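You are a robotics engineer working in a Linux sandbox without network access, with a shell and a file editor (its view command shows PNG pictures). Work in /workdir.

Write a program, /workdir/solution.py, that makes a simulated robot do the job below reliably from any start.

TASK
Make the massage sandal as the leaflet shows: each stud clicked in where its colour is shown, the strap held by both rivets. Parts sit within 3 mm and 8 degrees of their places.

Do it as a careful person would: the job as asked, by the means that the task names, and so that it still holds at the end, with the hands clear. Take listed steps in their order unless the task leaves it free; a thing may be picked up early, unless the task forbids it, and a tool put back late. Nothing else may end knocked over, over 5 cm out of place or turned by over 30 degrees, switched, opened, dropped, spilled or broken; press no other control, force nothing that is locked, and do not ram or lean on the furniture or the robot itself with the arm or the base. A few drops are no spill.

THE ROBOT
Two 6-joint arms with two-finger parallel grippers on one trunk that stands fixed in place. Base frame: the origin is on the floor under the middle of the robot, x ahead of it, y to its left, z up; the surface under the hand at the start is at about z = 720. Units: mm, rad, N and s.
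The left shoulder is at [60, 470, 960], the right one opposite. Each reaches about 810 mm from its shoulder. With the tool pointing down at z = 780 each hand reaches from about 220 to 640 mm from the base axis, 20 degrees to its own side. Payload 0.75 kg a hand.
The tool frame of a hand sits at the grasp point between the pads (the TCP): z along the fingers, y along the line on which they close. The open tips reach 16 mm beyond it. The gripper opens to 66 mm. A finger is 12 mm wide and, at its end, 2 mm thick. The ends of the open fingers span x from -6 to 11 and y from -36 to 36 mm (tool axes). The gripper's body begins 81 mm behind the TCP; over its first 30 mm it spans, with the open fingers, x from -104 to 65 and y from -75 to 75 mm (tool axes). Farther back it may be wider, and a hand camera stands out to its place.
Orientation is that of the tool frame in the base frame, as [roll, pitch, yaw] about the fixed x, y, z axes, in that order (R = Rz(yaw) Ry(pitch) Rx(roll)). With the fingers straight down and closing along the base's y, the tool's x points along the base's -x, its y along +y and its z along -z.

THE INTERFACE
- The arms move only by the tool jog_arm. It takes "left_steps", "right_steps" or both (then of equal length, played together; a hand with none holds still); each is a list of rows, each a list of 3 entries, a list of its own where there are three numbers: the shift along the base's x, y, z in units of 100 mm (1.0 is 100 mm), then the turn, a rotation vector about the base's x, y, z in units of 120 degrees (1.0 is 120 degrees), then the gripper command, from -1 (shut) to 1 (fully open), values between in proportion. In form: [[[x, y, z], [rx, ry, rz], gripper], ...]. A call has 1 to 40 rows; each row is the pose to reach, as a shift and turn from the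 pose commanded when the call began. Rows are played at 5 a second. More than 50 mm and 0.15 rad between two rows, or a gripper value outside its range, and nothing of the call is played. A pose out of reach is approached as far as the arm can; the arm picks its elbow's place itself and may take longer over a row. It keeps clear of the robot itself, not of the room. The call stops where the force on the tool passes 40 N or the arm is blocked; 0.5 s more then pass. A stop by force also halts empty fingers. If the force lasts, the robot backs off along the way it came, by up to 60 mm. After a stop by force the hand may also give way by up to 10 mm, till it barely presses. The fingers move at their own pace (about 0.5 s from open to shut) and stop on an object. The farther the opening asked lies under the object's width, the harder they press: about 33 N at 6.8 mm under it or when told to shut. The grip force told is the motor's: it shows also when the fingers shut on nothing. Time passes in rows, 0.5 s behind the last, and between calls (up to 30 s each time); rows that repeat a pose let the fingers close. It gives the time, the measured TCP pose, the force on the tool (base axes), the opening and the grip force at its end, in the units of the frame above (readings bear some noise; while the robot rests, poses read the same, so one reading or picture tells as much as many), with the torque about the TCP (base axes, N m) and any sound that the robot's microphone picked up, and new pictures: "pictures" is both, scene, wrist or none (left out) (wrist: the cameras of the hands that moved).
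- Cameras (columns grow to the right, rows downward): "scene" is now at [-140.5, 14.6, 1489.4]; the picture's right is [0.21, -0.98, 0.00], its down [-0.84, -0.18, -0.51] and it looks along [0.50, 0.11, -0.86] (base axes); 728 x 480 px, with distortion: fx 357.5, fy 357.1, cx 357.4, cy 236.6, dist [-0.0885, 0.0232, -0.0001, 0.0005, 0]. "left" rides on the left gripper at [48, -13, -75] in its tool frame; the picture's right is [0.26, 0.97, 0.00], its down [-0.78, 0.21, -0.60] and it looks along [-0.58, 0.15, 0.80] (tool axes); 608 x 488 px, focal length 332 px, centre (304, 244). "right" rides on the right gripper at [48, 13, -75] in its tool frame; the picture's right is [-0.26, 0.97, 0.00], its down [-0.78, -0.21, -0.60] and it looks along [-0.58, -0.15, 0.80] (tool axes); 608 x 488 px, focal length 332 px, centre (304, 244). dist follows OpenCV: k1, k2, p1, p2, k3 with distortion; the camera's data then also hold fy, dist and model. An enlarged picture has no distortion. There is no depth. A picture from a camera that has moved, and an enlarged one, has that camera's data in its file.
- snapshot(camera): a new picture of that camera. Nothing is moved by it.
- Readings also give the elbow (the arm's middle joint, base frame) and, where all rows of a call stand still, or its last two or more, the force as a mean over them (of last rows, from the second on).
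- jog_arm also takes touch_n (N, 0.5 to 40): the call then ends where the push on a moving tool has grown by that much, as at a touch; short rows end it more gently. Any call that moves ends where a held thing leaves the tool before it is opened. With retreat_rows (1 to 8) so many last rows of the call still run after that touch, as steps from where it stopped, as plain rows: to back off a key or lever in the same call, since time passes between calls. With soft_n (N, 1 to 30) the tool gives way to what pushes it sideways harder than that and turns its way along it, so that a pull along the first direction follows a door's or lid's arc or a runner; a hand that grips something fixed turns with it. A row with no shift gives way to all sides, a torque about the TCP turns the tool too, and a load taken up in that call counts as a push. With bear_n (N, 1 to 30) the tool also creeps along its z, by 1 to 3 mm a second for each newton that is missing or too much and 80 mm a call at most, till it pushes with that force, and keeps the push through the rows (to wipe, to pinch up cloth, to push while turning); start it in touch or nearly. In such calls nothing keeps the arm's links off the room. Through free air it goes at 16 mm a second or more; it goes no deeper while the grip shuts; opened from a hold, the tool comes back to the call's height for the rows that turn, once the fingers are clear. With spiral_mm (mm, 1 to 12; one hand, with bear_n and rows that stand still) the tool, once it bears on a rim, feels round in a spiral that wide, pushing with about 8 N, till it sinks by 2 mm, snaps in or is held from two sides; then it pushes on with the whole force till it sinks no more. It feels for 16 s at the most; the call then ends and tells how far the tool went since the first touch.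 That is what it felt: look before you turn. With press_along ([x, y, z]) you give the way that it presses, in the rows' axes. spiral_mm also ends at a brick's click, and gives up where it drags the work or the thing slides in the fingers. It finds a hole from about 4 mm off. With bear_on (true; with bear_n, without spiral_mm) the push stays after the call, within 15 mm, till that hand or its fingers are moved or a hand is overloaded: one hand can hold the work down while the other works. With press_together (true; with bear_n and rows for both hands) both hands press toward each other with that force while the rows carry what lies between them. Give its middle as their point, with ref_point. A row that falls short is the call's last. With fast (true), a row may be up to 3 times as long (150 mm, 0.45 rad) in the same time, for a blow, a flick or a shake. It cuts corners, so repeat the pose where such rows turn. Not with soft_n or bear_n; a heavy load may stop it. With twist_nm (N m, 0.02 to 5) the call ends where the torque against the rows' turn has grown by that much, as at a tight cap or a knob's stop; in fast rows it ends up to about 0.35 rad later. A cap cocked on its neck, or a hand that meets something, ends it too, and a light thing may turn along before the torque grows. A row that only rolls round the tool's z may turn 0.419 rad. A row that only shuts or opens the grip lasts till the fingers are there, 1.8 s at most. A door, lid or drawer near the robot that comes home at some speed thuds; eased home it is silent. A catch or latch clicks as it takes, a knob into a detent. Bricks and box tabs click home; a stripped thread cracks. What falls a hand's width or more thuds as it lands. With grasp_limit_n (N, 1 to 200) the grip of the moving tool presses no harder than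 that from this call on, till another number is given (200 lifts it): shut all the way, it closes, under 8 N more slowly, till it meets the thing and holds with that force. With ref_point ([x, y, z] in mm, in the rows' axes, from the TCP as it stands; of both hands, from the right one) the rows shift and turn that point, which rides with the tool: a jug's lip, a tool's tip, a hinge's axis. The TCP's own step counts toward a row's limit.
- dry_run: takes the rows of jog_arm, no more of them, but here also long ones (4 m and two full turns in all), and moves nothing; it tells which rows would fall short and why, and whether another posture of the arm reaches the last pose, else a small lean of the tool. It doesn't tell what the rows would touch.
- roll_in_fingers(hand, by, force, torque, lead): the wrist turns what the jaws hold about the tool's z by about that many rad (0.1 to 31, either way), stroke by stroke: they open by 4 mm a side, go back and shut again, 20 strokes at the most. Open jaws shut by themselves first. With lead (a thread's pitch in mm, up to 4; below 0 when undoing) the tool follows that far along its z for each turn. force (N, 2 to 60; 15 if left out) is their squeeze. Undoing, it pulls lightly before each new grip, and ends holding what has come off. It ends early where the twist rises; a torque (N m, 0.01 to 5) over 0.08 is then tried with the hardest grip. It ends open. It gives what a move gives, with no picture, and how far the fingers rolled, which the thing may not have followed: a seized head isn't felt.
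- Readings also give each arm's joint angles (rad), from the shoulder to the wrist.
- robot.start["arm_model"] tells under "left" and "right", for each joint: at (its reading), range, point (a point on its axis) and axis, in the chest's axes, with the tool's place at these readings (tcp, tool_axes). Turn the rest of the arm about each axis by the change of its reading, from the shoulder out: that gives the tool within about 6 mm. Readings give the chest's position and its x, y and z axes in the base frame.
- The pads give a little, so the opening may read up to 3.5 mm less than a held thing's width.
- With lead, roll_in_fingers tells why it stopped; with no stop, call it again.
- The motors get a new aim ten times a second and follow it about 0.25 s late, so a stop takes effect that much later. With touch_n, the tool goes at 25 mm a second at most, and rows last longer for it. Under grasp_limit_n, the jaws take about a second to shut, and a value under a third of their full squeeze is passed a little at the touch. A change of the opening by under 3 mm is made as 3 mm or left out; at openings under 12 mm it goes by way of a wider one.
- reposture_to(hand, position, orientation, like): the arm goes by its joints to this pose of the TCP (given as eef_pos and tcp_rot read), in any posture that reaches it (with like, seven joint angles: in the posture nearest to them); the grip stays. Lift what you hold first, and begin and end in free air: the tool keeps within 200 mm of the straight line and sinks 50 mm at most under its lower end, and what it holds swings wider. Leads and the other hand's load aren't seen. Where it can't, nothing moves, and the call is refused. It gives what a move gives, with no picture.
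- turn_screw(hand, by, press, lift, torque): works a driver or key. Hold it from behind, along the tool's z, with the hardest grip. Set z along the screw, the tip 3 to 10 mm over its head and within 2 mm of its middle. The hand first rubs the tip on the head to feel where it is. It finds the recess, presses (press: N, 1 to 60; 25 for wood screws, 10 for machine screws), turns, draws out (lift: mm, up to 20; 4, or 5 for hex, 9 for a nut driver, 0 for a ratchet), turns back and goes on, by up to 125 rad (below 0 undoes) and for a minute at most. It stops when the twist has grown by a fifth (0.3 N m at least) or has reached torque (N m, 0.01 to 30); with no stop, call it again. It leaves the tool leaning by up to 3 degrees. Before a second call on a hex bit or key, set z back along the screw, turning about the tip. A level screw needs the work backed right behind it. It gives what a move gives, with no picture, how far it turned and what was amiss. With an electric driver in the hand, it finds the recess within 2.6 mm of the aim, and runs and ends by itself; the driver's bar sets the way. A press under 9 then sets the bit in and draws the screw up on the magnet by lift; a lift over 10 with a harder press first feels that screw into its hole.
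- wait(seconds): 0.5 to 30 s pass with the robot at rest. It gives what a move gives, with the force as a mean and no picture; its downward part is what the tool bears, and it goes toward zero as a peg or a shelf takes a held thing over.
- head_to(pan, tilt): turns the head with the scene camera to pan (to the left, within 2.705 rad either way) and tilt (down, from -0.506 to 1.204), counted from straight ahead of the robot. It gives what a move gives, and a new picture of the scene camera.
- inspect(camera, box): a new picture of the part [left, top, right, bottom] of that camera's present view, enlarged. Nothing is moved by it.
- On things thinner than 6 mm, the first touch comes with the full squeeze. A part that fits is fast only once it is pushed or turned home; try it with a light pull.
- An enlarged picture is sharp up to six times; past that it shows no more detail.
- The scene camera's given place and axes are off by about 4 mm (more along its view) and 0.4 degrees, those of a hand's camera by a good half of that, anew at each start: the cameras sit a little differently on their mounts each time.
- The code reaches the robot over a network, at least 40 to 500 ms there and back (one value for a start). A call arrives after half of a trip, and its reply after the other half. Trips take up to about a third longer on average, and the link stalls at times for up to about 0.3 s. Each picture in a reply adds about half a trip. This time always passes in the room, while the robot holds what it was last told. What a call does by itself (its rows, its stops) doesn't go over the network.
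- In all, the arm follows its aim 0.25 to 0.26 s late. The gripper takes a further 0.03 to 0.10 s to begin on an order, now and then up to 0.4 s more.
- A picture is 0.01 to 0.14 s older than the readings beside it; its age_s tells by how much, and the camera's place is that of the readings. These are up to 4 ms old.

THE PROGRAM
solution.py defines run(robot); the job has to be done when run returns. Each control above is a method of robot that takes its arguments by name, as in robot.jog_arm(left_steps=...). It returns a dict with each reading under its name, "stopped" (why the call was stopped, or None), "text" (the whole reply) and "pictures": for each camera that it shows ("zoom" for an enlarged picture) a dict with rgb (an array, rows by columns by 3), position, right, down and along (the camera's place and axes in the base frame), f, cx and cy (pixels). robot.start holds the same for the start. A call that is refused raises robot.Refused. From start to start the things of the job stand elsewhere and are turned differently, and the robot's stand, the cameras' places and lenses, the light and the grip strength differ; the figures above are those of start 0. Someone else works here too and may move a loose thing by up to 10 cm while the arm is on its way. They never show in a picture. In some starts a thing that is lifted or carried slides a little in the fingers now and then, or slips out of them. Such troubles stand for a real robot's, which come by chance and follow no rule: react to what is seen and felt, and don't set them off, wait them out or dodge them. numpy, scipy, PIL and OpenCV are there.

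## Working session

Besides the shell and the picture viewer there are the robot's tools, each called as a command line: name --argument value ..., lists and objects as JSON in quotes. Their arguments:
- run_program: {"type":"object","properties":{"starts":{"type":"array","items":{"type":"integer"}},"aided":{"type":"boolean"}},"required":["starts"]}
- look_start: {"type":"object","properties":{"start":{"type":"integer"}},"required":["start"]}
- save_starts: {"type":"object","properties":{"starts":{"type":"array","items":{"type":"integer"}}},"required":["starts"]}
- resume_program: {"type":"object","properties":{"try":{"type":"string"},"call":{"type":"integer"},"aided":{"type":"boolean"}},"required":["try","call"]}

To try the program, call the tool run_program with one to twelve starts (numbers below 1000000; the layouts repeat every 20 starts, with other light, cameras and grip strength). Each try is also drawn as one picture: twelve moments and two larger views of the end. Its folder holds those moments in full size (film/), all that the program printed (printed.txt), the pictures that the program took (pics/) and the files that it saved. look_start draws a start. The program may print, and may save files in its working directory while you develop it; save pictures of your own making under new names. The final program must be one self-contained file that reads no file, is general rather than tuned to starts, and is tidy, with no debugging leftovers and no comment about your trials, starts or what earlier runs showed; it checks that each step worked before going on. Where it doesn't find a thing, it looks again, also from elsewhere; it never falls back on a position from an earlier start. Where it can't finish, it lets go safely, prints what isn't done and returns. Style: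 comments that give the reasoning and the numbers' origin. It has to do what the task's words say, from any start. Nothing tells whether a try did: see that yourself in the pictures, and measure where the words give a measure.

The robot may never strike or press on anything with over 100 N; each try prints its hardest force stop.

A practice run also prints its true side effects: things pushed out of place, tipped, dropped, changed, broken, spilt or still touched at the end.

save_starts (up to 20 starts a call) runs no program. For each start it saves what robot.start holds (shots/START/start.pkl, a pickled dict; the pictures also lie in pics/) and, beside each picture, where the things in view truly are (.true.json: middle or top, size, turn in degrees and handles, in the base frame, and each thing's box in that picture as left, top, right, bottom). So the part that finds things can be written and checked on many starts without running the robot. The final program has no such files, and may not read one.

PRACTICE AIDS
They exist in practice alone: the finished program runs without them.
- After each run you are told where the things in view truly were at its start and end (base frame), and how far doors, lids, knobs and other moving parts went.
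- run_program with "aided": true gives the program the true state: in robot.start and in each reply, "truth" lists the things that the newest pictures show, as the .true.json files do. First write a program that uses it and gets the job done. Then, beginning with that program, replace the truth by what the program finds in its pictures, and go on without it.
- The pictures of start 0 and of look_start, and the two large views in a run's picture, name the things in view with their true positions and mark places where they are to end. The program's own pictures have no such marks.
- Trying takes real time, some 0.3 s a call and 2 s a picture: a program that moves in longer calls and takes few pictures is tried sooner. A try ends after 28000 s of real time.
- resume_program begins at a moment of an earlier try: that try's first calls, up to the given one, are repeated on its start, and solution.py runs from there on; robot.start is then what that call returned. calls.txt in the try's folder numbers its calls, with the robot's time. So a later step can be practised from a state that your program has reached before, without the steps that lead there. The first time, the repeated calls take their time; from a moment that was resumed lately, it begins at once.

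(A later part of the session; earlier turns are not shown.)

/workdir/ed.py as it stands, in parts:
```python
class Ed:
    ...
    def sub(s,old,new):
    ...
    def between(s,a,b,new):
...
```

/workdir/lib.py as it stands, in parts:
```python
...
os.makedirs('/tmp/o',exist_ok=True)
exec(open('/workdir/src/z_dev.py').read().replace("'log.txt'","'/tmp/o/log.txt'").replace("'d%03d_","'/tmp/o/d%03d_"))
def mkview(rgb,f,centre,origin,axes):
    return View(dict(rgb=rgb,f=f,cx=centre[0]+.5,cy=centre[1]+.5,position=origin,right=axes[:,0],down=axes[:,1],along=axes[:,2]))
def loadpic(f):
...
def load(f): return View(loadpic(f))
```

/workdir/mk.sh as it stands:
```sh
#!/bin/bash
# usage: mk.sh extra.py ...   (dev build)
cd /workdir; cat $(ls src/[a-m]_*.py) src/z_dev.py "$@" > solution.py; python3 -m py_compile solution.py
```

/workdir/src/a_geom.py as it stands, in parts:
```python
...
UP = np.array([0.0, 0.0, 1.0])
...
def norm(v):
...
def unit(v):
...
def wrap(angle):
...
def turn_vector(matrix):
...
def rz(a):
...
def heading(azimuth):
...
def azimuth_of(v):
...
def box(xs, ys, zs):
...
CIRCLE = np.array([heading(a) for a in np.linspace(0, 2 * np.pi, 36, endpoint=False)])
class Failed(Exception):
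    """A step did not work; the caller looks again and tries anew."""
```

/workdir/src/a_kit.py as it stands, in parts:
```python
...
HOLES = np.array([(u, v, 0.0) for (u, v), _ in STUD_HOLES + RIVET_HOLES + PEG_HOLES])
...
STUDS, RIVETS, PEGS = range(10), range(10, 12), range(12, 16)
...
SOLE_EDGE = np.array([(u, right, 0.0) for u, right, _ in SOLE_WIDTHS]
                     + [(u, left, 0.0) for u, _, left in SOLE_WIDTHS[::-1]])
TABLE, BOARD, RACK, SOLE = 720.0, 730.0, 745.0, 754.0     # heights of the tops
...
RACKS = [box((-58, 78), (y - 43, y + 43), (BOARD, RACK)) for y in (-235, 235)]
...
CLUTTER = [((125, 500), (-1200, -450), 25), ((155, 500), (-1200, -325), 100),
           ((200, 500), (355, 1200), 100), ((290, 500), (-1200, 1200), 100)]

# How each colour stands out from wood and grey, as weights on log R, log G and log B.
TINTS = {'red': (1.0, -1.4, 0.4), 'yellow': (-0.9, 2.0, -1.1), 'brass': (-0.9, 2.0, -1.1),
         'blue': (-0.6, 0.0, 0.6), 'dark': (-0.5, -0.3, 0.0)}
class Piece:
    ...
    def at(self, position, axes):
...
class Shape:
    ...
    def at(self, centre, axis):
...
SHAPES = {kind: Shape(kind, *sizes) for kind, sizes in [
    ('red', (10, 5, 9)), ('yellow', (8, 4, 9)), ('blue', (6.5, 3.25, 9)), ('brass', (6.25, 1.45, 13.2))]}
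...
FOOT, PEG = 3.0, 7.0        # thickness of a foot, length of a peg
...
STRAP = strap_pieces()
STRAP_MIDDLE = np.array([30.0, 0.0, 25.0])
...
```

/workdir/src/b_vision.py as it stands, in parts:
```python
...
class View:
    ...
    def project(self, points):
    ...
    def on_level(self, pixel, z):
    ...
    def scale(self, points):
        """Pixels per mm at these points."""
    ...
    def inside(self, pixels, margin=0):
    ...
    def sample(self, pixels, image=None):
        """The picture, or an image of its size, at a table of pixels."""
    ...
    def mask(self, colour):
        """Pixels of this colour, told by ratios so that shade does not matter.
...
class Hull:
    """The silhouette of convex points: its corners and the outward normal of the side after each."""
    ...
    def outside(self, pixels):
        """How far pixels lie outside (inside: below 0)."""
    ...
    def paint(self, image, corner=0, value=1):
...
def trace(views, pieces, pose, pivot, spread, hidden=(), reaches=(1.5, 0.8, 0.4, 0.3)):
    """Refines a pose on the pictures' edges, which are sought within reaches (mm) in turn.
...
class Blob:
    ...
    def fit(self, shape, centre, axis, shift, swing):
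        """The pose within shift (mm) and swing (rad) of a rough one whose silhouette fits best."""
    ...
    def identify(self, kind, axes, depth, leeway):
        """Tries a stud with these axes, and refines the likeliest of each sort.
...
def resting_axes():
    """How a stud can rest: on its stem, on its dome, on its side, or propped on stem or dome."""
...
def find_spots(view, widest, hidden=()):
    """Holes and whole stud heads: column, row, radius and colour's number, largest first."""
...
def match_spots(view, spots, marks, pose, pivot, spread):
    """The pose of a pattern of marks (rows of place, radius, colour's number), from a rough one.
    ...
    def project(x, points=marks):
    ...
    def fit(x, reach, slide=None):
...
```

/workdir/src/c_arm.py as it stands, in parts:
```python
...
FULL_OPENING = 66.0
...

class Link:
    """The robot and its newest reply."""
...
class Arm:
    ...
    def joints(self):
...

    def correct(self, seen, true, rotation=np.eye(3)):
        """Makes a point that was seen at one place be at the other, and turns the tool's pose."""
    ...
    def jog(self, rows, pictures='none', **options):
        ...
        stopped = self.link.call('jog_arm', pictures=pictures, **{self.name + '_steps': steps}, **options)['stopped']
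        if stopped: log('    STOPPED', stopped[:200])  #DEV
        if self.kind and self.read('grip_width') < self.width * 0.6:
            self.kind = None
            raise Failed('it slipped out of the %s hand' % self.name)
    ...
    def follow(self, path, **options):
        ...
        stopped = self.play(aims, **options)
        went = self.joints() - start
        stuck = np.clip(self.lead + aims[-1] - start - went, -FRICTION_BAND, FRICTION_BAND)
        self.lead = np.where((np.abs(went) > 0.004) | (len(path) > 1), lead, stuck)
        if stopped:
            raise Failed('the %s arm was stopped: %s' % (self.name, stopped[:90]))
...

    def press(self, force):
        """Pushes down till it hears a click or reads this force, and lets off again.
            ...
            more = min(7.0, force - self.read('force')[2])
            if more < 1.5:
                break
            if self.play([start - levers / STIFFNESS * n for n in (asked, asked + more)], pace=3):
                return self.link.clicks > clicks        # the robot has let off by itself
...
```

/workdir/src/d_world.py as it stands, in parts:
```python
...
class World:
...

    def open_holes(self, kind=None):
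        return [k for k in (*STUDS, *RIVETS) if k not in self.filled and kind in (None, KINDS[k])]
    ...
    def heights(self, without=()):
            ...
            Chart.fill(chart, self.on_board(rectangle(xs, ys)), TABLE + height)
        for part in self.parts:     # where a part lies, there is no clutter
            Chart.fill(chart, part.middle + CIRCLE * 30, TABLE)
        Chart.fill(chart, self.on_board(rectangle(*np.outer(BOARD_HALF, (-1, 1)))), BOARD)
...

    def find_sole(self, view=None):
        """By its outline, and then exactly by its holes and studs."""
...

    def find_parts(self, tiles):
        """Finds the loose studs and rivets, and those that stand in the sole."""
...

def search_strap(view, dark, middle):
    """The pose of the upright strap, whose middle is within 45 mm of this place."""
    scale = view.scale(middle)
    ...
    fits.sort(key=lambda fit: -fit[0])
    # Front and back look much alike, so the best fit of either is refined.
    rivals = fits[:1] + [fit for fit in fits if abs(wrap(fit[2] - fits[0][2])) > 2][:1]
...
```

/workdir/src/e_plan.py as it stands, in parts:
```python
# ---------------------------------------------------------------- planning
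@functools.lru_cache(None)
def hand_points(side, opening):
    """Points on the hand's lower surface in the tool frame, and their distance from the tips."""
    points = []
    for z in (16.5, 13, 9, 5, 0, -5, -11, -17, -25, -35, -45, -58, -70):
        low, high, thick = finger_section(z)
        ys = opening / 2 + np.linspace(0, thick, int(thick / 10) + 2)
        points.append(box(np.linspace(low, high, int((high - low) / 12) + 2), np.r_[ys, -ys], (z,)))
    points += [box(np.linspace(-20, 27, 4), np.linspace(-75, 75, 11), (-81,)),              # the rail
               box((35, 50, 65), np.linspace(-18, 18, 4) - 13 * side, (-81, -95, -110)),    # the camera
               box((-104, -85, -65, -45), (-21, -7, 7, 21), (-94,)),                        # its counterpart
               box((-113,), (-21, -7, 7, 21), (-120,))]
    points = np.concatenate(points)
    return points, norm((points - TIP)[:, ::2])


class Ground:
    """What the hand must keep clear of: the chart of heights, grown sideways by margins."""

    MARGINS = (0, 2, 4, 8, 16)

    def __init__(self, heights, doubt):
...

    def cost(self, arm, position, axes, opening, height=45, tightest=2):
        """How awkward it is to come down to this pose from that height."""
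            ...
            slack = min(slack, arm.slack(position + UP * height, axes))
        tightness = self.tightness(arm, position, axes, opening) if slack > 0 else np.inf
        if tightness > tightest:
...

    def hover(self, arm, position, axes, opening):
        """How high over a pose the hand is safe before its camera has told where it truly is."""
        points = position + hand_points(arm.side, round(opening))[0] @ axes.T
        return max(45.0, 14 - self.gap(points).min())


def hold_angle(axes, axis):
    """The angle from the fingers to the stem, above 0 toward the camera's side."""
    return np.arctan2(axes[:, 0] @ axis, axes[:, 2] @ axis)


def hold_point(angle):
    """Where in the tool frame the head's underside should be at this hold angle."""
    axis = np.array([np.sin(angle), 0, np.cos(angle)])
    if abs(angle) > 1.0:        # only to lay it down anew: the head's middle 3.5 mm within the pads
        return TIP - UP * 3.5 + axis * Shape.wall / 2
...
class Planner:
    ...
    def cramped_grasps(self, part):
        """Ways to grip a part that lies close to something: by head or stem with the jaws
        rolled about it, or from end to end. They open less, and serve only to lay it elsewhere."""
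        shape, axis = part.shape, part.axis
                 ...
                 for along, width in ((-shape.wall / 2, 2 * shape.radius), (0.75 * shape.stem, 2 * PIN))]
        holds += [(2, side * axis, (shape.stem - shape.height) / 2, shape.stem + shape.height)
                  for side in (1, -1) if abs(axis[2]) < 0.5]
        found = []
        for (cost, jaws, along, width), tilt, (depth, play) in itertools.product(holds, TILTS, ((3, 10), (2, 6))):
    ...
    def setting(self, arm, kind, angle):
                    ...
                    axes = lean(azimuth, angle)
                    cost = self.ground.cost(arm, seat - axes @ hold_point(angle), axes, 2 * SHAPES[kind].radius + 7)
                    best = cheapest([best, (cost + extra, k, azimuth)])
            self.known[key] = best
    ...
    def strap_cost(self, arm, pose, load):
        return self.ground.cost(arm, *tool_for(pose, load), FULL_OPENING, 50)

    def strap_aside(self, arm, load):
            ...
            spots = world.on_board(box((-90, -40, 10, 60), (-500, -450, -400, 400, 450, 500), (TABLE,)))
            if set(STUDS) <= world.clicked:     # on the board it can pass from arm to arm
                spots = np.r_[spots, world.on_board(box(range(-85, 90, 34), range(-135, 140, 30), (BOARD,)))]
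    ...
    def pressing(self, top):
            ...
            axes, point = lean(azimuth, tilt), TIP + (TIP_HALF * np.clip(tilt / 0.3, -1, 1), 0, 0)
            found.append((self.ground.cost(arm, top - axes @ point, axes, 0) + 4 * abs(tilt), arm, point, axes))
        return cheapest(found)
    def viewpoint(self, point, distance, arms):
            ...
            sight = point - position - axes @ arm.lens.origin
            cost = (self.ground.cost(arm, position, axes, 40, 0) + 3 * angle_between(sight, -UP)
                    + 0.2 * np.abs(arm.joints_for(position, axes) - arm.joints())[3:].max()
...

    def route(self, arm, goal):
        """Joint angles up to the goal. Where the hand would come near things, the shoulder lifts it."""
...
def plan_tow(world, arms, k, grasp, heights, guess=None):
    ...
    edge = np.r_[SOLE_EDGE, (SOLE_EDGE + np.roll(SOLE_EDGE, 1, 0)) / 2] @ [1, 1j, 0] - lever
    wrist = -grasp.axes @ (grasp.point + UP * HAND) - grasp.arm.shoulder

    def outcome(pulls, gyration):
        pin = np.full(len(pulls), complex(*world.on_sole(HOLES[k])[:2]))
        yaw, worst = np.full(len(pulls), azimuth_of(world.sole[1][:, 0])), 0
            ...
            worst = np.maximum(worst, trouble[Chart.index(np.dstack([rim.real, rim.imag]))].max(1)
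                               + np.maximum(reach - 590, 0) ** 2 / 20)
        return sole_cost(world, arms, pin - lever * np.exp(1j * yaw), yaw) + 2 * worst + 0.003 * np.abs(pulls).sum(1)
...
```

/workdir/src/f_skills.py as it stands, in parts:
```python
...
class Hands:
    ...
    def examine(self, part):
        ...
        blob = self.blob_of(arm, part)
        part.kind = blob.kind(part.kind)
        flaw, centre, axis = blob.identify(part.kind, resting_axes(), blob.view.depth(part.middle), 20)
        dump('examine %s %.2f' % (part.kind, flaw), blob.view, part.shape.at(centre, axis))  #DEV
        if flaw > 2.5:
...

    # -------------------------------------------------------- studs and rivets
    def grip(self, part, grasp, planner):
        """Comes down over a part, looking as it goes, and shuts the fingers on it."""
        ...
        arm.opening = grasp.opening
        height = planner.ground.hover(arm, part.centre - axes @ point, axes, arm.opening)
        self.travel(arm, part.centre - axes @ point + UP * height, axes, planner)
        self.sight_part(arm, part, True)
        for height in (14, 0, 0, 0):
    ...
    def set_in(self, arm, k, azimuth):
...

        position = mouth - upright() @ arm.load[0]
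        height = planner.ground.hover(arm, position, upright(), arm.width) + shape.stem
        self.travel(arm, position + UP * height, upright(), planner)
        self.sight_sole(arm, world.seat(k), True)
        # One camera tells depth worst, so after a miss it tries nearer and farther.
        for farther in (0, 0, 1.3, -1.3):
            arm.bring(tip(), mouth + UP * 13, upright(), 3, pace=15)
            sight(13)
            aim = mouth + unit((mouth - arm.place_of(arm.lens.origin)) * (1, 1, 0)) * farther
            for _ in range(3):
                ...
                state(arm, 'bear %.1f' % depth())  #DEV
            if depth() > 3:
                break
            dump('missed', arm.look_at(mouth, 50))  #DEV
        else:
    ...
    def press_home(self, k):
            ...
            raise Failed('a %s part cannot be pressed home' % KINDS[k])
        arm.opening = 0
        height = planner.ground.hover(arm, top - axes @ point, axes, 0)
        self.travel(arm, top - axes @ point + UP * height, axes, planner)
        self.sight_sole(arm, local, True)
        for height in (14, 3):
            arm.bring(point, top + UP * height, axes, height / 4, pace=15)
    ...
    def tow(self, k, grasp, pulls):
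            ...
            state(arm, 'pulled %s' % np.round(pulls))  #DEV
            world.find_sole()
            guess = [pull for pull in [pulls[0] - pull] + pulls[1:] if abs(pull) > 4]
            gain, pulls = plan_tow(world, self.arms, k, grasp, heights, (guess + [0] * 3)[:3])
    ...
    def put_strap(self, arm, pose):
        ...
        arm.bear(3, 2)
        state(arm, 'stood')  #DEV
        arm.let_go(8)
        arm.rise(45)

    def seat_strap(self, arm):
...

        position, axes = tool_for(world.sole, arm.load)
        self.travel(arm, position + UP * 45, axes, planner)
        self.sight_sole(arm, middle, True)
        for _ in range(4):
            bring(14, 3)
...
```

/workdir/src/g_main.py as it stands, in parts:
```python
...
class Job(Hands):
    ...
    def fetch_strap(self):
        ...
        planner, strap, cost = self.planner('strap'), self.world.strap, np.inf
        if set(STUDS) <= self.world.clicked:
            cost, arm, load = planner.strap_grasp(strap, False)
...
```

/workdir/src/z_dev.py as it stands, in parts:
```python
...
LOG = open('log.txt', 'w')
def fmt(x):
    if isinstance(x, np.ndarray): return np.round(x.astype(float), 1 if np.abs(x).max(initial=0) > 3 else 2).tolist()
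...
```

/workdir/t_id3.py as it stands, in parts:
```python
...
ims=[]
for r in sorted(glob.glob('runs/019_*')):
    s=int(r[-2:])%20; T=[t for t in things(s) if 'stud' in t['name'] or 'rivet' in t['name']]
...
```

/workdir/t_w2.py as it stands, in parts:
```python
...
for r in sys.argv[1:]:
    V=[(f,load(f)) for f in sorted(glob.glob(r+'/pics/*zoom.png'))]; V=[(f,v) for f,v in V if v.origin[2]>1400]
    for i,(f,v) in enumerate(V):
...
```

```bash
cd /workdir; cat t_w2.py; cat > t_s12.py <<'EOF'
# scene zooms of the strap: rivals by trace and by stitches
from lib import *
import re,sys
seen=set()
for d in sorted(glob.glob('runs/019_*')+glob.glob('runs/02[23]_*')):
    fs=sorted(glob.glob(d+'/pics/*zoom.png'),key=lambda f:int(f.split('/')[-1].split('_')[0]))
    tr=re.findall(r'^strap \[.*?\] \[.*?\] \(\[(.*?)\], (.*?),',open(d+'/log.txt').read(),re.M)
    for c,yaw in tr:
        c=np.array(eval(c)); key=(d,round(c[0]/20),round(c[1]/20))
        if key in seen: continue
        seen.add(key)
        for f in fs:
            j=json.load(open(f.replace('.png','.json')))
            if j['position'][2]<1300 or j['f']<1800: continue
            v=load(f)
            if norm(v.project(c)-v.size/2)<70 and v.scale(c)>2.1 and (v.sample(v.project(c+UP*20)[None,None]).max()<90): print(f,c.tolist(),yaw); break
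EOF
python3 t_s12.py > /tmp/straps.txt; cat /tmp/straps.txt
```

```text
# replays find_strap on the saved scene pictures of a run (wide view, then the nearest zoom)
from lib import *
import sys
for r in sys.argv[1:]:
    V=[(f,load(f)) for f in sorted(glob.glob(r+'/pics/*zoom.png'))]; V=[(f,v) for f,v in V if v.origin[2]>1400]
    for i,(f,v) in enumerate(V):
        if v.scale(np.array([410,0,730.]))>.7: continue
        class L: last={}
        w=World(L)
        def zoom(p,width):
            c=[u for _,u in V[i:i+7]]; return min(c,key=lambda u:abs(np.log(728/u.scale(p)/width))*300+norm(u.project(p)-[364,240]))
        w.zoom=lambda p,width: v if width>1000 else zoom(p,width)
        try: w.survey()
        except Failed as e: log('FAILED',e)
runs/022_start1/pics/009_zoom.png [339.0, 54.0, 763.0] -18.0
runs/023_start1/pics/012_zoom.png [339.0, 54.0, 763.0] -18.0
runs/023_start1/pics/109_zoom.png [336.0, -14.0, 763.0] -18.0
```

```bash
cd /workdir; sed -i 's/ and (v.sample(v.project(c+UP\*20)\[None,None\]).max()<90)//; s/<70 and/<60 and/; s/j\[.f.\]<1800/j["f"]<1500/; s/v.scale(c)>2.1/v.scale(c)>1.9/' t_s12.py; python3 t_s12.py > /tmp/straps.txt; cat /tmp/straps.txt; grep -h "^strap" runs/019_*/log.txt | head; grep -c . runs/019_*/log.txt
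```

```text
runs/022_start1/pics/009_zoom.png [339.0, 54.0, 763.0] -18.0
runs/023_start1/pics/012_zoom.png [339.0, 54.0, 763.0] -18.0
runs/023_start1/pics/109_zoom.png [336.0, -14.0, 763.0] -18.0
runs/023_start1/pics/137_zoom.png [328.0, -501.0, 753.0] 61.0
runs/023_start22/pics/165_zoom.png [314.0, 517.0, 753.0] -26.0
runs/019_start20/log.txt:1
runs/019_start25/log.txt:1
runs/019_start28/log.txt:1
runs/019_start35/log.txt:1
runs/019_start37/log.txt:1
runs/019_start39/log.txt:1
```

```bash
cd /workdir; cat > /tmp/e1.py <<'EOF'
from ed import Ed
with Ed('src/a_kit.py') as e:
    e.sub("""           ((200, 500), (355, 1200), 100),""", """           ((170, 500), (355, 1200), 100),""")
    e.sub("""# How each colour stands""", """# The arms stand on a plinth that ends at this x and z of the base frame (as dry_run tells).
PLINTH_FRONT, PLINTH_TOP = 177.0, 830.0

# How each colour stands""")
with Ed('src/d_world.py') as e:
    e.sub("""        for part in self.parts:     # where a part lies, there is no clutter
""", """        chart[Chart.points[..., 0] < PLINTH_FRONT] = PLINTH_TOP
        for part in self.parts:     # where a part lies, there is no clutter
""")
    e.between("""    def find_sole(self, view=None):""", """    def find_parts(self, tiles):""", '''    def find_sole(self, view):
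        """By its outline, and then exactly by its holes and studs."""
        wood = view.mask('wood').astype(np.uint8)
        for rack in RACKS:
            Hull(view, self.on_board(rack)).paint(wood, value=0)
        pattern = [(SOLE_EDGE * (1.15, 1.4, 0), -0.7), (SOLE_EDGE * (1.04, 1.12, 0), 0), (SOLE_EDGE, 1)]
        chart, near = Chart.of(view, wood, SOLE - 10), norm(Chart.points - self.board[0][:2]) < 260
        score, place, yaw = Chart.best_fit(chart, pattern, np.radians(np.arange(0, 180, 6)), near)
        if score < 0.25:
            raise Failed('the sole is not in sight')
        # The outline does not tell heel from toe for sure; the holes do.
        self.fit_sole(np.zeros(3), np.r_[place, SOLE], (yaw, yaw + np.pi))

    def fit_sole(self, local, point, yaws):
        """By its marks, given about where one of its points is and how it may be turned."""
        poses = [(point - rz(yaw) @ local, rz(yaw)) for yaw in yaws]
        middle = np.mean([position for position, _ in poses], 0)
        view = self.zoom(middle, 400)
        spots = find_spots(view, 2 * int(6 * view.scale(middle)) + 1)
        spots = spots[norm(view.on_level(spots[:, :2], SOLE) - middle) < 160]
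        pose, seen = max((match_spots(view, spots, self.marks()[0], pose, point, (12, 12, 1, 0.02, 0.03, 0.1))
                          for pose in poses), key=lambda match: len(match[1]))
        log('sole', len(seen), len(spots), pose[0], np.degrees(turn_vector(pose[1])), truth(self.link, 'sole', middle))  #DEV
        if len(seen) < 5:
            dump('nosole', view, dots=spots)  #DEV
            raise Failed('the holes of the sole are not in sight')
        self.sole = view.on_level(view.project(pose[0]), SOLE), rz(azimuth_of(pose[1][:, 0]))

    def find_strap(self, wide):
        """Tries the darkest places of its size in turn, beginning where it last was."""
        allowed = Chart.fill(np.zeros(Chart.shape, np.float32), self.on_board(rectangle((-165, 200), (-620, 620))), 1)
        for xs, ys, _ in CLUTTER:
            Chart.fill(allowed, self.on_board(rectangle(xs, ys)), 0)
        board = self.on_board(box(range(-120, 121, 20), range(-300, 301, 20), (BOARD,)))
        grey = np.median(wide.sample(wide.project(board)[None]).max(2))
        dark = cv2.GaussianBlur(Chart.of(wide, darkness(wide, grey), BOARD + 25) * allowed, (0, 0), 20 / Chart.cell)
        if self.strap is not None:
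            dark[norm(Chart.points - self.strap[0][:2]) < 80] *= 2
        for _ in range(3):
            middle = np.r_[Chart.points[np.unravel_index(dark.argmax(), Chart.shape)], BOARD + 25]
            dark[norm(Chart.points - middle[:2]) < 70] = 0
            view = self.zoom(middle, 320)
            level = self.level_under(middle, within(self.on_sole(SOLE_EDGE), middle) > 20)
            middle = view.on_level(view.project(middle), level + PEG + STRAP_MIDDLE[2])
            share, (position, axes) = search_strap(view, darkness(view, grey), middle, self.strap)
            dump('strap %.2f' % share, view, [p.at(position, axes) for p in STRAP[-4:]])  #DEV
            if share > 0.3:
                # Its size tells its distance less well than the height of what it stands on does.
                seen = position + axes @ STRAP_MIDDLE
                self.strap = position + view.on_level(view.project(seen), middle[2]) - seen, axes
                log('strap', self.strap[0] + self.strap[1] @ [22.2, 0, 26], np.degrees(turn_vector(self.strap[1])), truth(self.link, 'strap', middle))  #DEV
                return
        raise Failed('the strap is not in sight')

''')
    e.sub('''def search_strap(view, dark, middle):
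    """The pose of the upright strap, whose middle is within 45 mm of this place."""''', '''def search_strap(view, dark, middle, known):
    """The upright strap within 45 mm of this place: the share of its outline on edges, and its pose."""''')
    e.between("""    # Front and back look much alike, so the best fit of either is refined.""", None, '''    # Front and back look much alike, so the best fits of either are refined.
    poses = [(position, rz(yaw)) for _, position, yaw in
             fits[:2] + [fit for fit in fits if abs(wrap(fit[2] - fits[0][2])) > 2][:1]]
    if known is not None and norm(known[0] + known[1] @ STRAP_MIDDLE - middle) < 45:
        poses.append(known)
    found = []
    for pose in poses:
        for reaches in ((5, 3), (3, 2, 1)):
            pose, shown, good = trace([view], STRAP, pose, pose[0] + pose[1] @ STRAP_MIDDLE,
                                      (4, 4, 1, 0.04, 0.04, 0.08), reaches=reaches)
        found.append((good.sum() / max(shown.sum(), 1), pose))
    log('   strap fits', [(round(float(s), 2), round(np.degrees(azimuth_of(p[1][:, 0])))) for s, p in found])  #DEV
    return max(found, key=lambda f: f[0])
''')
EOF
cat ed.py; python3 /tmp/e1.py
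```

```text
class Ed:
    def __init__(s,f): s.f='/workdir/'+f; s.s=open(s.f).read()
    def __enter__(s): return s
    def __exit__(s,t,*a):
        if t is None: open(s.f,'w').write(s.s)
    def sub(s,old,new):
        assert s.s.count(old)==1,(s.s.count(old),old); s.s=s.s.replace(old,new)
    def between(s,a,b,new):
        assert s.s.count(a)==1,(s.s.count(a),a)
        i=s.s.index(a); j=s.s.index(b,i) if b else len(s.s); s.s=s.s[:i]+new+s.s[j:]
```

```bash
cd /workdir; cat > /tmp/e2.py <<'EOF'
from ed import Ed
with Ed('src/c_arm.py') as e:
    e.sub("""        if stopped: log('    STOPPED', stopped[:200])  #DEV
""", """        if stopped: log('    STOPPED', stopped[:200])  #DEV
        if 'short' in self.link.last['text']: log('    SHORT', [l for l in self.link.last['text'].splitlines() if 'short' in l])  #DEV
""")
    e.sub("""        went = self.joints() - start
""", """        went = self.joints() - start
        JLOG.write(json.dumps([self.name, CALLS[0], options.get('pace', 35), len(path)] + [np.round(x, 5).tolist() for x in (start, path[-1] - start, aims[-1] - start, went, self.lead, self.read('force'), self.read('torque'))]) + '\\n'); JLOG.flush()  #DEV
""")
    e.sub('''    def press(self, force):''', '''    def feel(self):
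        """Feels round for a hole with what it holds, and lets that sink in."""
        self.jog([STILL] * 5, bear_n=8, spiral_mm=3, press_along=[0, 0, -1])
        self.lead = np.zeros(6)

    def press(self, force):''')
    e.sub("""            if more < 1.5:
                break
""", """            if more < 1.5 or self.meets_plinth(start - levers / STIFFNESS * (asked + more), 3):
                break
""")
    e.sub('''    def correct(self, seen, true''', '''    def meets_plinth(self, q, margin):
        """Whether the hand is within margin (mm) of the plinth at these joint angles."""
        position, axes = self.forward(q)
        points = position + HAND_HULL @ axes.T
        return np.any((points[:, 0] < PLINTH_FRONT + margin) & (points[:, 2] < PLINTH_TOP + margin))

    def correct(self, seen, true''')
    e.sub('''class Link:''', '''@functools.lru_cache(None)
def hand_points(side, opening):
    """Points on the hand's lower surface in the tool frame, and their distance from the tips."""
    points = []
    for z in (16.5, 13, 9, 5, 0, -5, -11, -17, -25, -35, -45, -58, -70):
        low, high, thick = finger_section(z)
        ys = opening / 2 + np.linspace(0, thick, int(thick / 10) + 2)
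        points.append(box(np.linspace(low, high, int((high - low) / 12) + 2), np.r_[ys, -ys], (z,)))
    points += [box(np.linspace(-20, 27, 4), np.linspace(-75, 75, 11), (-81,)),              # the rail
               box((35, 50, 65), np.linspace(-18, 18, 4) - 13 * side, (-81, -95, -110)),    # the camera
               box((-104, -85, -65, -45), (-21, -7, 7, 21), (-94,)),                        # its counterpart
               box((-113,), (-21, -7, 7, 21), (-120,))]
    points = np.concatenate(points)
    return points, norm((points - TIP)[:, ::2])


# The robot keeps this clear of itself: the hand with open fingers, and the wrist.
HAND_HULL = np.r_[hand_points(0, FULL_OPENING)[0], box((-38, 38), (-28, 28), range(-205, -120, 20))]


class Link:''')
with Ed('src/z_dev.py') as e:
    e.sub("def fmt(x):", "JLOG = open('joints.txt', 'w')\ndef fmt(x):")
with Ed('lib.py') as e:
    e.sub(""".replace("'d%03d_",""", """.replace("'joints.txt'","'/tmp/o/joints.txt'").replace("'d%03d_",""")
with Ed('src/e_plan.py') as e:
    e.between("@functools.lru_cache(None)\ndef hand_points", "class Ground:", "")
    e.between("    def cost(self, arm, position, axes, opening, height=45, tightest=2):", "        tightness = self.tightness", '''    def cost(self, arm, position, axes, opening, tightest=2, force=5):
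        """How awkward it is to come down to this pose, and to bear down there with this force."""
        slack = arm.slack(position, axes)
        if slack > 0:
            slack = min(slack, arm.slack(position + approach(axes) * HOVER, axes))
        if slack > 0 and position[0] < 400:
            # To bear down, the soft shoulder's aim has to lead by about 0.004 rad a newton.
            slack *= not arm.meets_plinth(arm.joints_for(position, axes) + np.eye(6)[1] * 0.004 * force, 12)
''')
    e.between("    def hover(self, arm, position, axes, opening):", "def hold_angle", '''    def hover(self, arm, position, axes, opening):
        """A place over this pose where the hand is safe before its camera has told where it truly is."""
        position = position + approach(axes) * HOVER
        return position + UP * max(0, 14 - self.gap(position + hand_points(arm.side, round(opening))[0] @ axes.T).min())


def approach(axes):
    """The way to a place from which the hand comes down, for each mm of height.

    From straight above, the camera of a leaning hand would have the goal at its picture's edge."""
    way = UP - axes[:, 2]
    return way / way[2]


''')
    e.sub("class Ground:", "HOVER = 45.0\n\n\nclass Ground:")
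    e.sub("""                    cost = self.ground.cost(arm, seat - axes @ hold_point(angle), axes, 2 * SHAPES[kind].radius + 7)""",
          """                    cost = self.ground.cost(arm, seat - axes @ hold_point(angle), axes,
                                            2 * SHAPES[kind].radius + 7, force=35)""")
    e.sub("""        return self.ground.cost(arm, *tool_for(pose, load), FULL_OPENING, 50)""", """        return self.ground.cost(arm, *tool_for(pose, load), FULL_OPENING, force=20)""")
    e.sub("""self.ground.cost(arm, top - axes @ point, axes, 0) + 4""", """self.ground.cost(arm, top - axes @ point, axes, 0, force=45) + 4""")
    e.sub("""self.ground.cost(arm, position, axes, 40, 0) + 3 * angle_between""", """self.ground.cost(arm, position, axes, 40) + 3 * angle_between""")
    e.sub('''        """Ways to grip a part that lies close to something: by head or stem with the jaws
        rolled about it, or from end to end.''', '''        """Ways to grip a part that lies close to something: by head or stem with the jaws
        rolled about it, askew, or from end to end.''')
    e.sub("""        holds += [(2, side * axis, (shape.stem - shape.height) / 2, shape.stem + shape.height)
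                  for side in (1, -1) if abs(axis[2]) < 0.5]
""", """        if abs(axis[2]) < 0.5:
            holds += [(2, side * axis, (shape.stem - shape.height) / 2, shape.stem + shape.height) for side in (1, -1)]
            holds += [(1 + 2 * abs(skew), heading(azimuth + np.pi / 2 + skew), -shape.wall / 2,
                       2 * shape.radius * np.cos(skew) + shape.wall * abs(np.sin(skew)))
                      for azimuth in azimuths for skew in (0.3, -0.3, 0.6, -0.6)]
""")
    e.sub('''    def route(self, arm, goal):''', '''    def lookout(self, arm, position, axes):
        """A place near this one from which the hand's camera sees enough marks of the sole."""
        marks, found = self.world.on_sole(self.world.marks()[0][:, :3]), []
        covers = [Hull(arm.lens, finger_hull(side, arm.width or 0)) for side in (1, -1)]
        for shift in np.r_[np.zeros((1, 3)), CIRCLE[::4] * 30, CIRCLE[::3] * 60]:
            place = self.ground.hover(arm, position + shift, axes, arm.width or 0)
            pixels = arm.lens.project((marks - place) @ axes)
            seen = arm.lens.inside(pixels, 35) & np.all([cover.outside(pixels) > 30 for cover in covers], 0)
            if not shift.any() or arm.slack(place, axes) > 0 and not arm.meets_plinth(arm.joints_for(place, axes), 15):
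                found.append((norm(shift) / 70 - min(seen.sum(), 4), place))
        return cheapest(found)[1]

    def route(self, arm, goal):''')
    e.sub("""    wrist = -grasp.axes @ (grasp.point + UP * HAND) - grasp.arm.shoulder
""", """    wrist = -grasp.axes @ (grasp.point + UP * HAND) - grasp.arm.shoulder
    hull = (HAND_HULL - grasp.point) @ grasp.axes.T
    nearest = PLINTH_FRONT + 20 - hull[hull[:, 2] + SOLE < PLINTH_TOP + 20, 0].min()
""")
    e.sub("""+ np.maximum(reach - 590, 0) ** 2 / 20)""", """+ np.maximum(np.maximum(reach - 590, nearest - pin.real), 0) ** 2 / 20)""")
with Ed('src/f_skills.py') as e:
    e.sub("""        part.kind = blob.kind(part.kind)
        flaw, centre, axis = blob.identify(part.kind, resting_axes(), blob.view.depth(part.middle), 20)
""", """        # Seen from straight above, brass may be as bright as plastic; then size and shape decide.
        fits = [(*blob.identify(kind, resting_axes(), blob.view.depth(part.middle), 20), kind)
                for kind in SHAPES if TINTS[kind] == TINTS[part.kind]]
        flaw, centre, axis, part.kind = min(fits, key=lambda fit: fit[0] + 0.3 * (fit[3] != blob.kind(part.kind)))
        log('    kinds', [(f[3], round(float(f[0]), 2)) for f in fits], blob.kind(part.kind))  #DEV
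""")
    e.sub("""        height = planner.ground.hover(arm, part.centre - axes @ point, axes, arm.opening)
        self.travel(arm, part.centre - axes @ point + UP * height, axes, planner)
""", """        self.travel(arm, planner.ground.hover(arm, part.centre - axes @ point, axes, arm.opening), axes, planner)
""")
    e.sub("""    # -------------------------------------------------------- studs and rivets
""", '''    def come_over_sole(self, arm, local, position, axes, planner):
        """Goes to hover over a pose of the tool, by way of a place that has a good view of the sole."""
        lookout, above = planner.lookout(arm, position, axes), planner.ground.hover(arm, position, axes, arm.width or 0)
        self.travel(arm, lookout, axes, planner)
        self.sight_sole(arm, local, True)
        if norm(lookout - above) > 10:
            arm.line(np.r_[above[:2], max(above[2], lookout[2])], axes)

    # -------------------------------------------------------- studs and rivets
''')
    e.sub("""        position = mouth - upright() @ arm.load[0]
        height = planner.ground.hover(arm, position, upright(), arm.width) + shape.stem
        self.travel(arm, position + UP * height, upright(), planner)
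        self.sight_sole(arm, world.seat(k), True)
        # One camera tells depth worst, so after a miss it tries nearer and farther.
        for farther in (0, 0, 1.3, -1.3):
""", """        self.come_over_sole(arm, world.seat(k), mouth - upright() @ tip(), upright(), planner)
        for _ in range(3):
""")
    e.between("""            aim = mouth + unit(""", """            if depth() > 3:
                break
            dump('missed'""", """            for _ in range(3):
                arm.bring(tip(), mouth + UP * 3, upright(), 0.6, pace=8)
                if sight(3) < 0.9:
                    break
            for _ in range(2):
                arm.line(arm.pose()[0] + mouth - UP * 4.5 - arm.place_of(tip()), pace=3)
                state(arm, 'stroke %.1f %s' % (depth(), np.round(arm.place_of(tip()) - mouth, 1)[:2]))  #DEV
                if depth() > -0.5:      # else friction held it back before it touched
                    break
            if depth() < 3:
                arm.bear(3, 1.2)
                state(arm, 'bear %.1f' % depth())  #DEV
            if depth() < 3:
                dump('before', arm.look_at(mouth, 50))  #DEV
                arm.feel()
                state(arm, 'felt %.1f %s' % (depth(), np.round(arm.place_of(tip()) - mouth, 1)[:2]))  #DEV
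                dump('felt', arm.look_at(mouth, 50))  #DEV
""")
    e.sub("""        arm.opening = 0
        height = planner.ground.hover(arm, top - axes @ point, axes, 0)
        self.travel(arm, top - axes @ point + UP * height, axes, planner)
        self.sight_sole(arm, local, True)
""", """        arm.opening = arm.width = 0
        self.come_over_sole(arm, local, top - axes @ point, axes, planner)
""")
    e.sub("""            world.find_sole()
""", """            # The hand hides much of the sole, but it tells where the stud is. A pull turns the sole by 0.6 rad at most.
            world.fit_sole(HOLES[k], np.r_[arm.held()[0][:2], SOLE], azimuth_of(world.sole[1][:, 0]) + np.arange(-0.6, 0.7, 0.3))
""")
    e.sub("""        position, axes = tool_for(world.sole, arm.load)
        self.travel(arm, position + UP * 45, axes, planner)
        self.sight_sole(arm, middle, True)
""", """        position, axes = tool_for(world.sole, arm.load)
        self.travel(arm, position + UP * 45, axes, planner)
        self.sight_sole(arm, middle, True)
""")
    e.sub("""        state(arm, 'stood')  #DEV
""", """        state(arm, 'stood')  #DEV
        self.world.strap = arm.held()
""")
with Ed('src/g_main.py') as e:
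    e.s = e.s.replace("set(STUDS) <= self.world.clicked", "self.world.studs_in()").replace("set(STUDS) <= world.clicked", "world.studs_in()")
with Ed('src/e_plan.py') as e:
    e.s = e.s.replace("set(STUDS) <= world.clicked", "world.studs_in()")
with Ed('src/d_world.py') as e:
    e.sub("""    def open_holes(self""", """    def studs_in(self):
        return set(STUDS) <= self.clicked

    def open_holes(self""")
EOF
python3 /tmp/e2.py; grep -n "arm.width\|self.width" src/*.py | cut -c1-150; export OMP_NUM_THREADS=1; (python3 t_plan.py 1 8 15 > /tmp/p1.txt 2>&1 &  python3 t_plan.py 1 16 18 > /tmp/p2.txt 2>&1; wait); cat /tmp/p1.txt /tmp/p2.txt
```

```text
src/c_arm.py:86:        self.kind = self.load = self.width = None       # what it holds, its pose in the tool frame
src/c_arm.py:158:        if self.kind and self.read('grip_width') < self.width * 0.6:
src/e_plan.py:79:    return arm.load[1][2, 2] > 0.45 and arm.width > 2 * PIN + 2
src/e_plan.py:299:        covers = [Hull(arm.lens, finger_hull(side, arm.width or 0)) for side in (1, -1)]
src/e_plan.py:301:            place = self.ground.hover(arm, position + shift, axes, arm.width or 0)
src/f_skills.py:157:        lookout, above = planner.lookout(arm, position, axes), planner.ground.hover(arm, position, axes, arm.width or 0)
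src/f_skills.py:182:        arm.width = arm.read('grip_width')
src/f_skills.py:185:        if not -4 < arm.width - grasp.width < 1.5:
src/f_skills.py:278:        arm.opening = arm.width = 0
src/f_skills.py:353:        arm.width = arm.read('grip_width')
src/f_skills.py:355:        if not -5 < arm.width - np.ptp(BAND) < 3:
src/g_main.py:147:        cost, position, axes = planner.laying(arm, arm.kind, point, axis, arm.width + 10, arm.pose()[0])
8 12 Rbl+20>9(0) Rstrap>aside TOW(396,-131,-125|2) Lbl+50>2(1) Lye+70>lay Rye+50>1(0) Rye+80>lay Rye+50>6(0) Lbl-90>lay Rbl+50>5(0) Lre+30>0(1) Rye+90[head r11 p10]>lay Rye+50>4(0) Lre+40>3(3) Rre-140[stem r0 p10]>lay Rre+50>7(0) Lye-90[head r0 p10]>lay Rye+50>8(0) Rstrap>sole Rbr-20>10(1) Rbr+60>lay Lbr-40>11(2) OK 59s
15 12 Rbl+30>5(0) Rstrap>aside TOW(365,-57,-42|0) Rye+90>lay Rye+50>8(0) Rre+20>7(0) Lbl-90>lay Lbl+50>2(0) Lye-80>lay Lye+50>1(0) Lre+20>3(0) Lre-134>lay Lre+50>0(0) Lbl-90>lay Rbl+50>9(0) Lye+90[head r0 p10]>lay Rye+50>4(1) Rye-40[head r0 p6]>6(0) Rstrap>sole Rbr+60>lay Rbr+50>10(3) Rbr+110[stem r-22 p5]>lay Rbr-40>11(1) OK 73s
16 12 Rbl+30>5(0) TOW(384,-111,-27|1) Rre+20>7(0) Rye+20>8(0) Rye-110>lay Rye+50>4(0) Lre+20>3(1) Lbl-110>lay Rbl-40>9(0) Lye-100>lay Lye+50>6(5) Lre+140[stem r0 p10]>lay Rre-40>0(0) Lbl+79[end r0 p10]>lay Rbl-40>2(2) Lye+100[head r0 p6]>lay Rye-40>1(2) Rstrap>sole Rbr+80>lay Rbr+50>10(2) Rbr+50[head r0 p6]>11(2) OK 56s
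18 11 Lre+20>0(0) TOW(396,82,-19|2) Lbl-80>lay Lbl+50>9(0) Lye-110>lay Lye+50>8(0) Lbl+20>5(0) Rye+30>6(1) Lre-140>lay Lre+50>7(0) Rbl+20>2(1) Rre+30>3(1) Rye+80[head r0 p10]>lay Rye-40>4(2) Lstrap>aside TOW(352,26,-74|0) FAIL no part that is still needed can be taken [('brass', [396.0, -149.0, 736.0], [-0.9, -0.5, -0.0]), ('brass', [329.0, -202.0, 736.0], [-0.5, 0.9, -0.0])] 59s
```

```bash
cd /workdir; cat > /tmp/e3.py <<'EOF'
from ed import Ed
with Ed('src/c_arm.py') as e:
    e.sub("""        self.kind = self.load = self.width = None       # what it holds, its pose in the tool frame
""", """        self.kind = self.load = None    # what it holds, and that thing's pose in the tool frame
        self.width = 0.0                # the opening that the grip settled at
""")
for f in ('src/e_plan.py','src/f_skills.py'):
    with Ed(f) as e: e.s = e.s.replace("arm.width or 0", "arm.width")
with Ed('src/e_plan.py') as e:
    e.sub("arm.load[1][2, 2] > 0.45 and arm.width", "arm.load[1][2, 2] > 0.45 and abs(arm.load[1][1, 2]) < 0.12 and arm.width")
EOF
python3 /tmp/e3.py; cat > exp/early.py <<'EOF'
STEPS = 14
World.studs_in = lambda self: len(self.clicked) >= 1
EOF
./mk.sh exp/early.py; cat > sm.sh <<'EOF'
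#!/bin/bash
# summary of runs
for d in $(ls -d runs/$1*); do echo "=== $d"; grep -E "^---|FAILED|^PICK|^USE|^LAY|^SET|^PRESSED|^STRAP|ASIDE|STOPPED|SHORT|Error|^clicked|thud|felt " $d/log.txt | grep -v "  d[0-9]" | sed -E 's/--- step at call ([0-9]+) t ([0-9]+).*/@\1/' | cut -c1-${2:-150} | tr '\n' '~' | sed 's/~@/\n@/g; s/~/ | /g'; echo; done
EOF
chmod +x sm.sh
```

```text
(no output)
```

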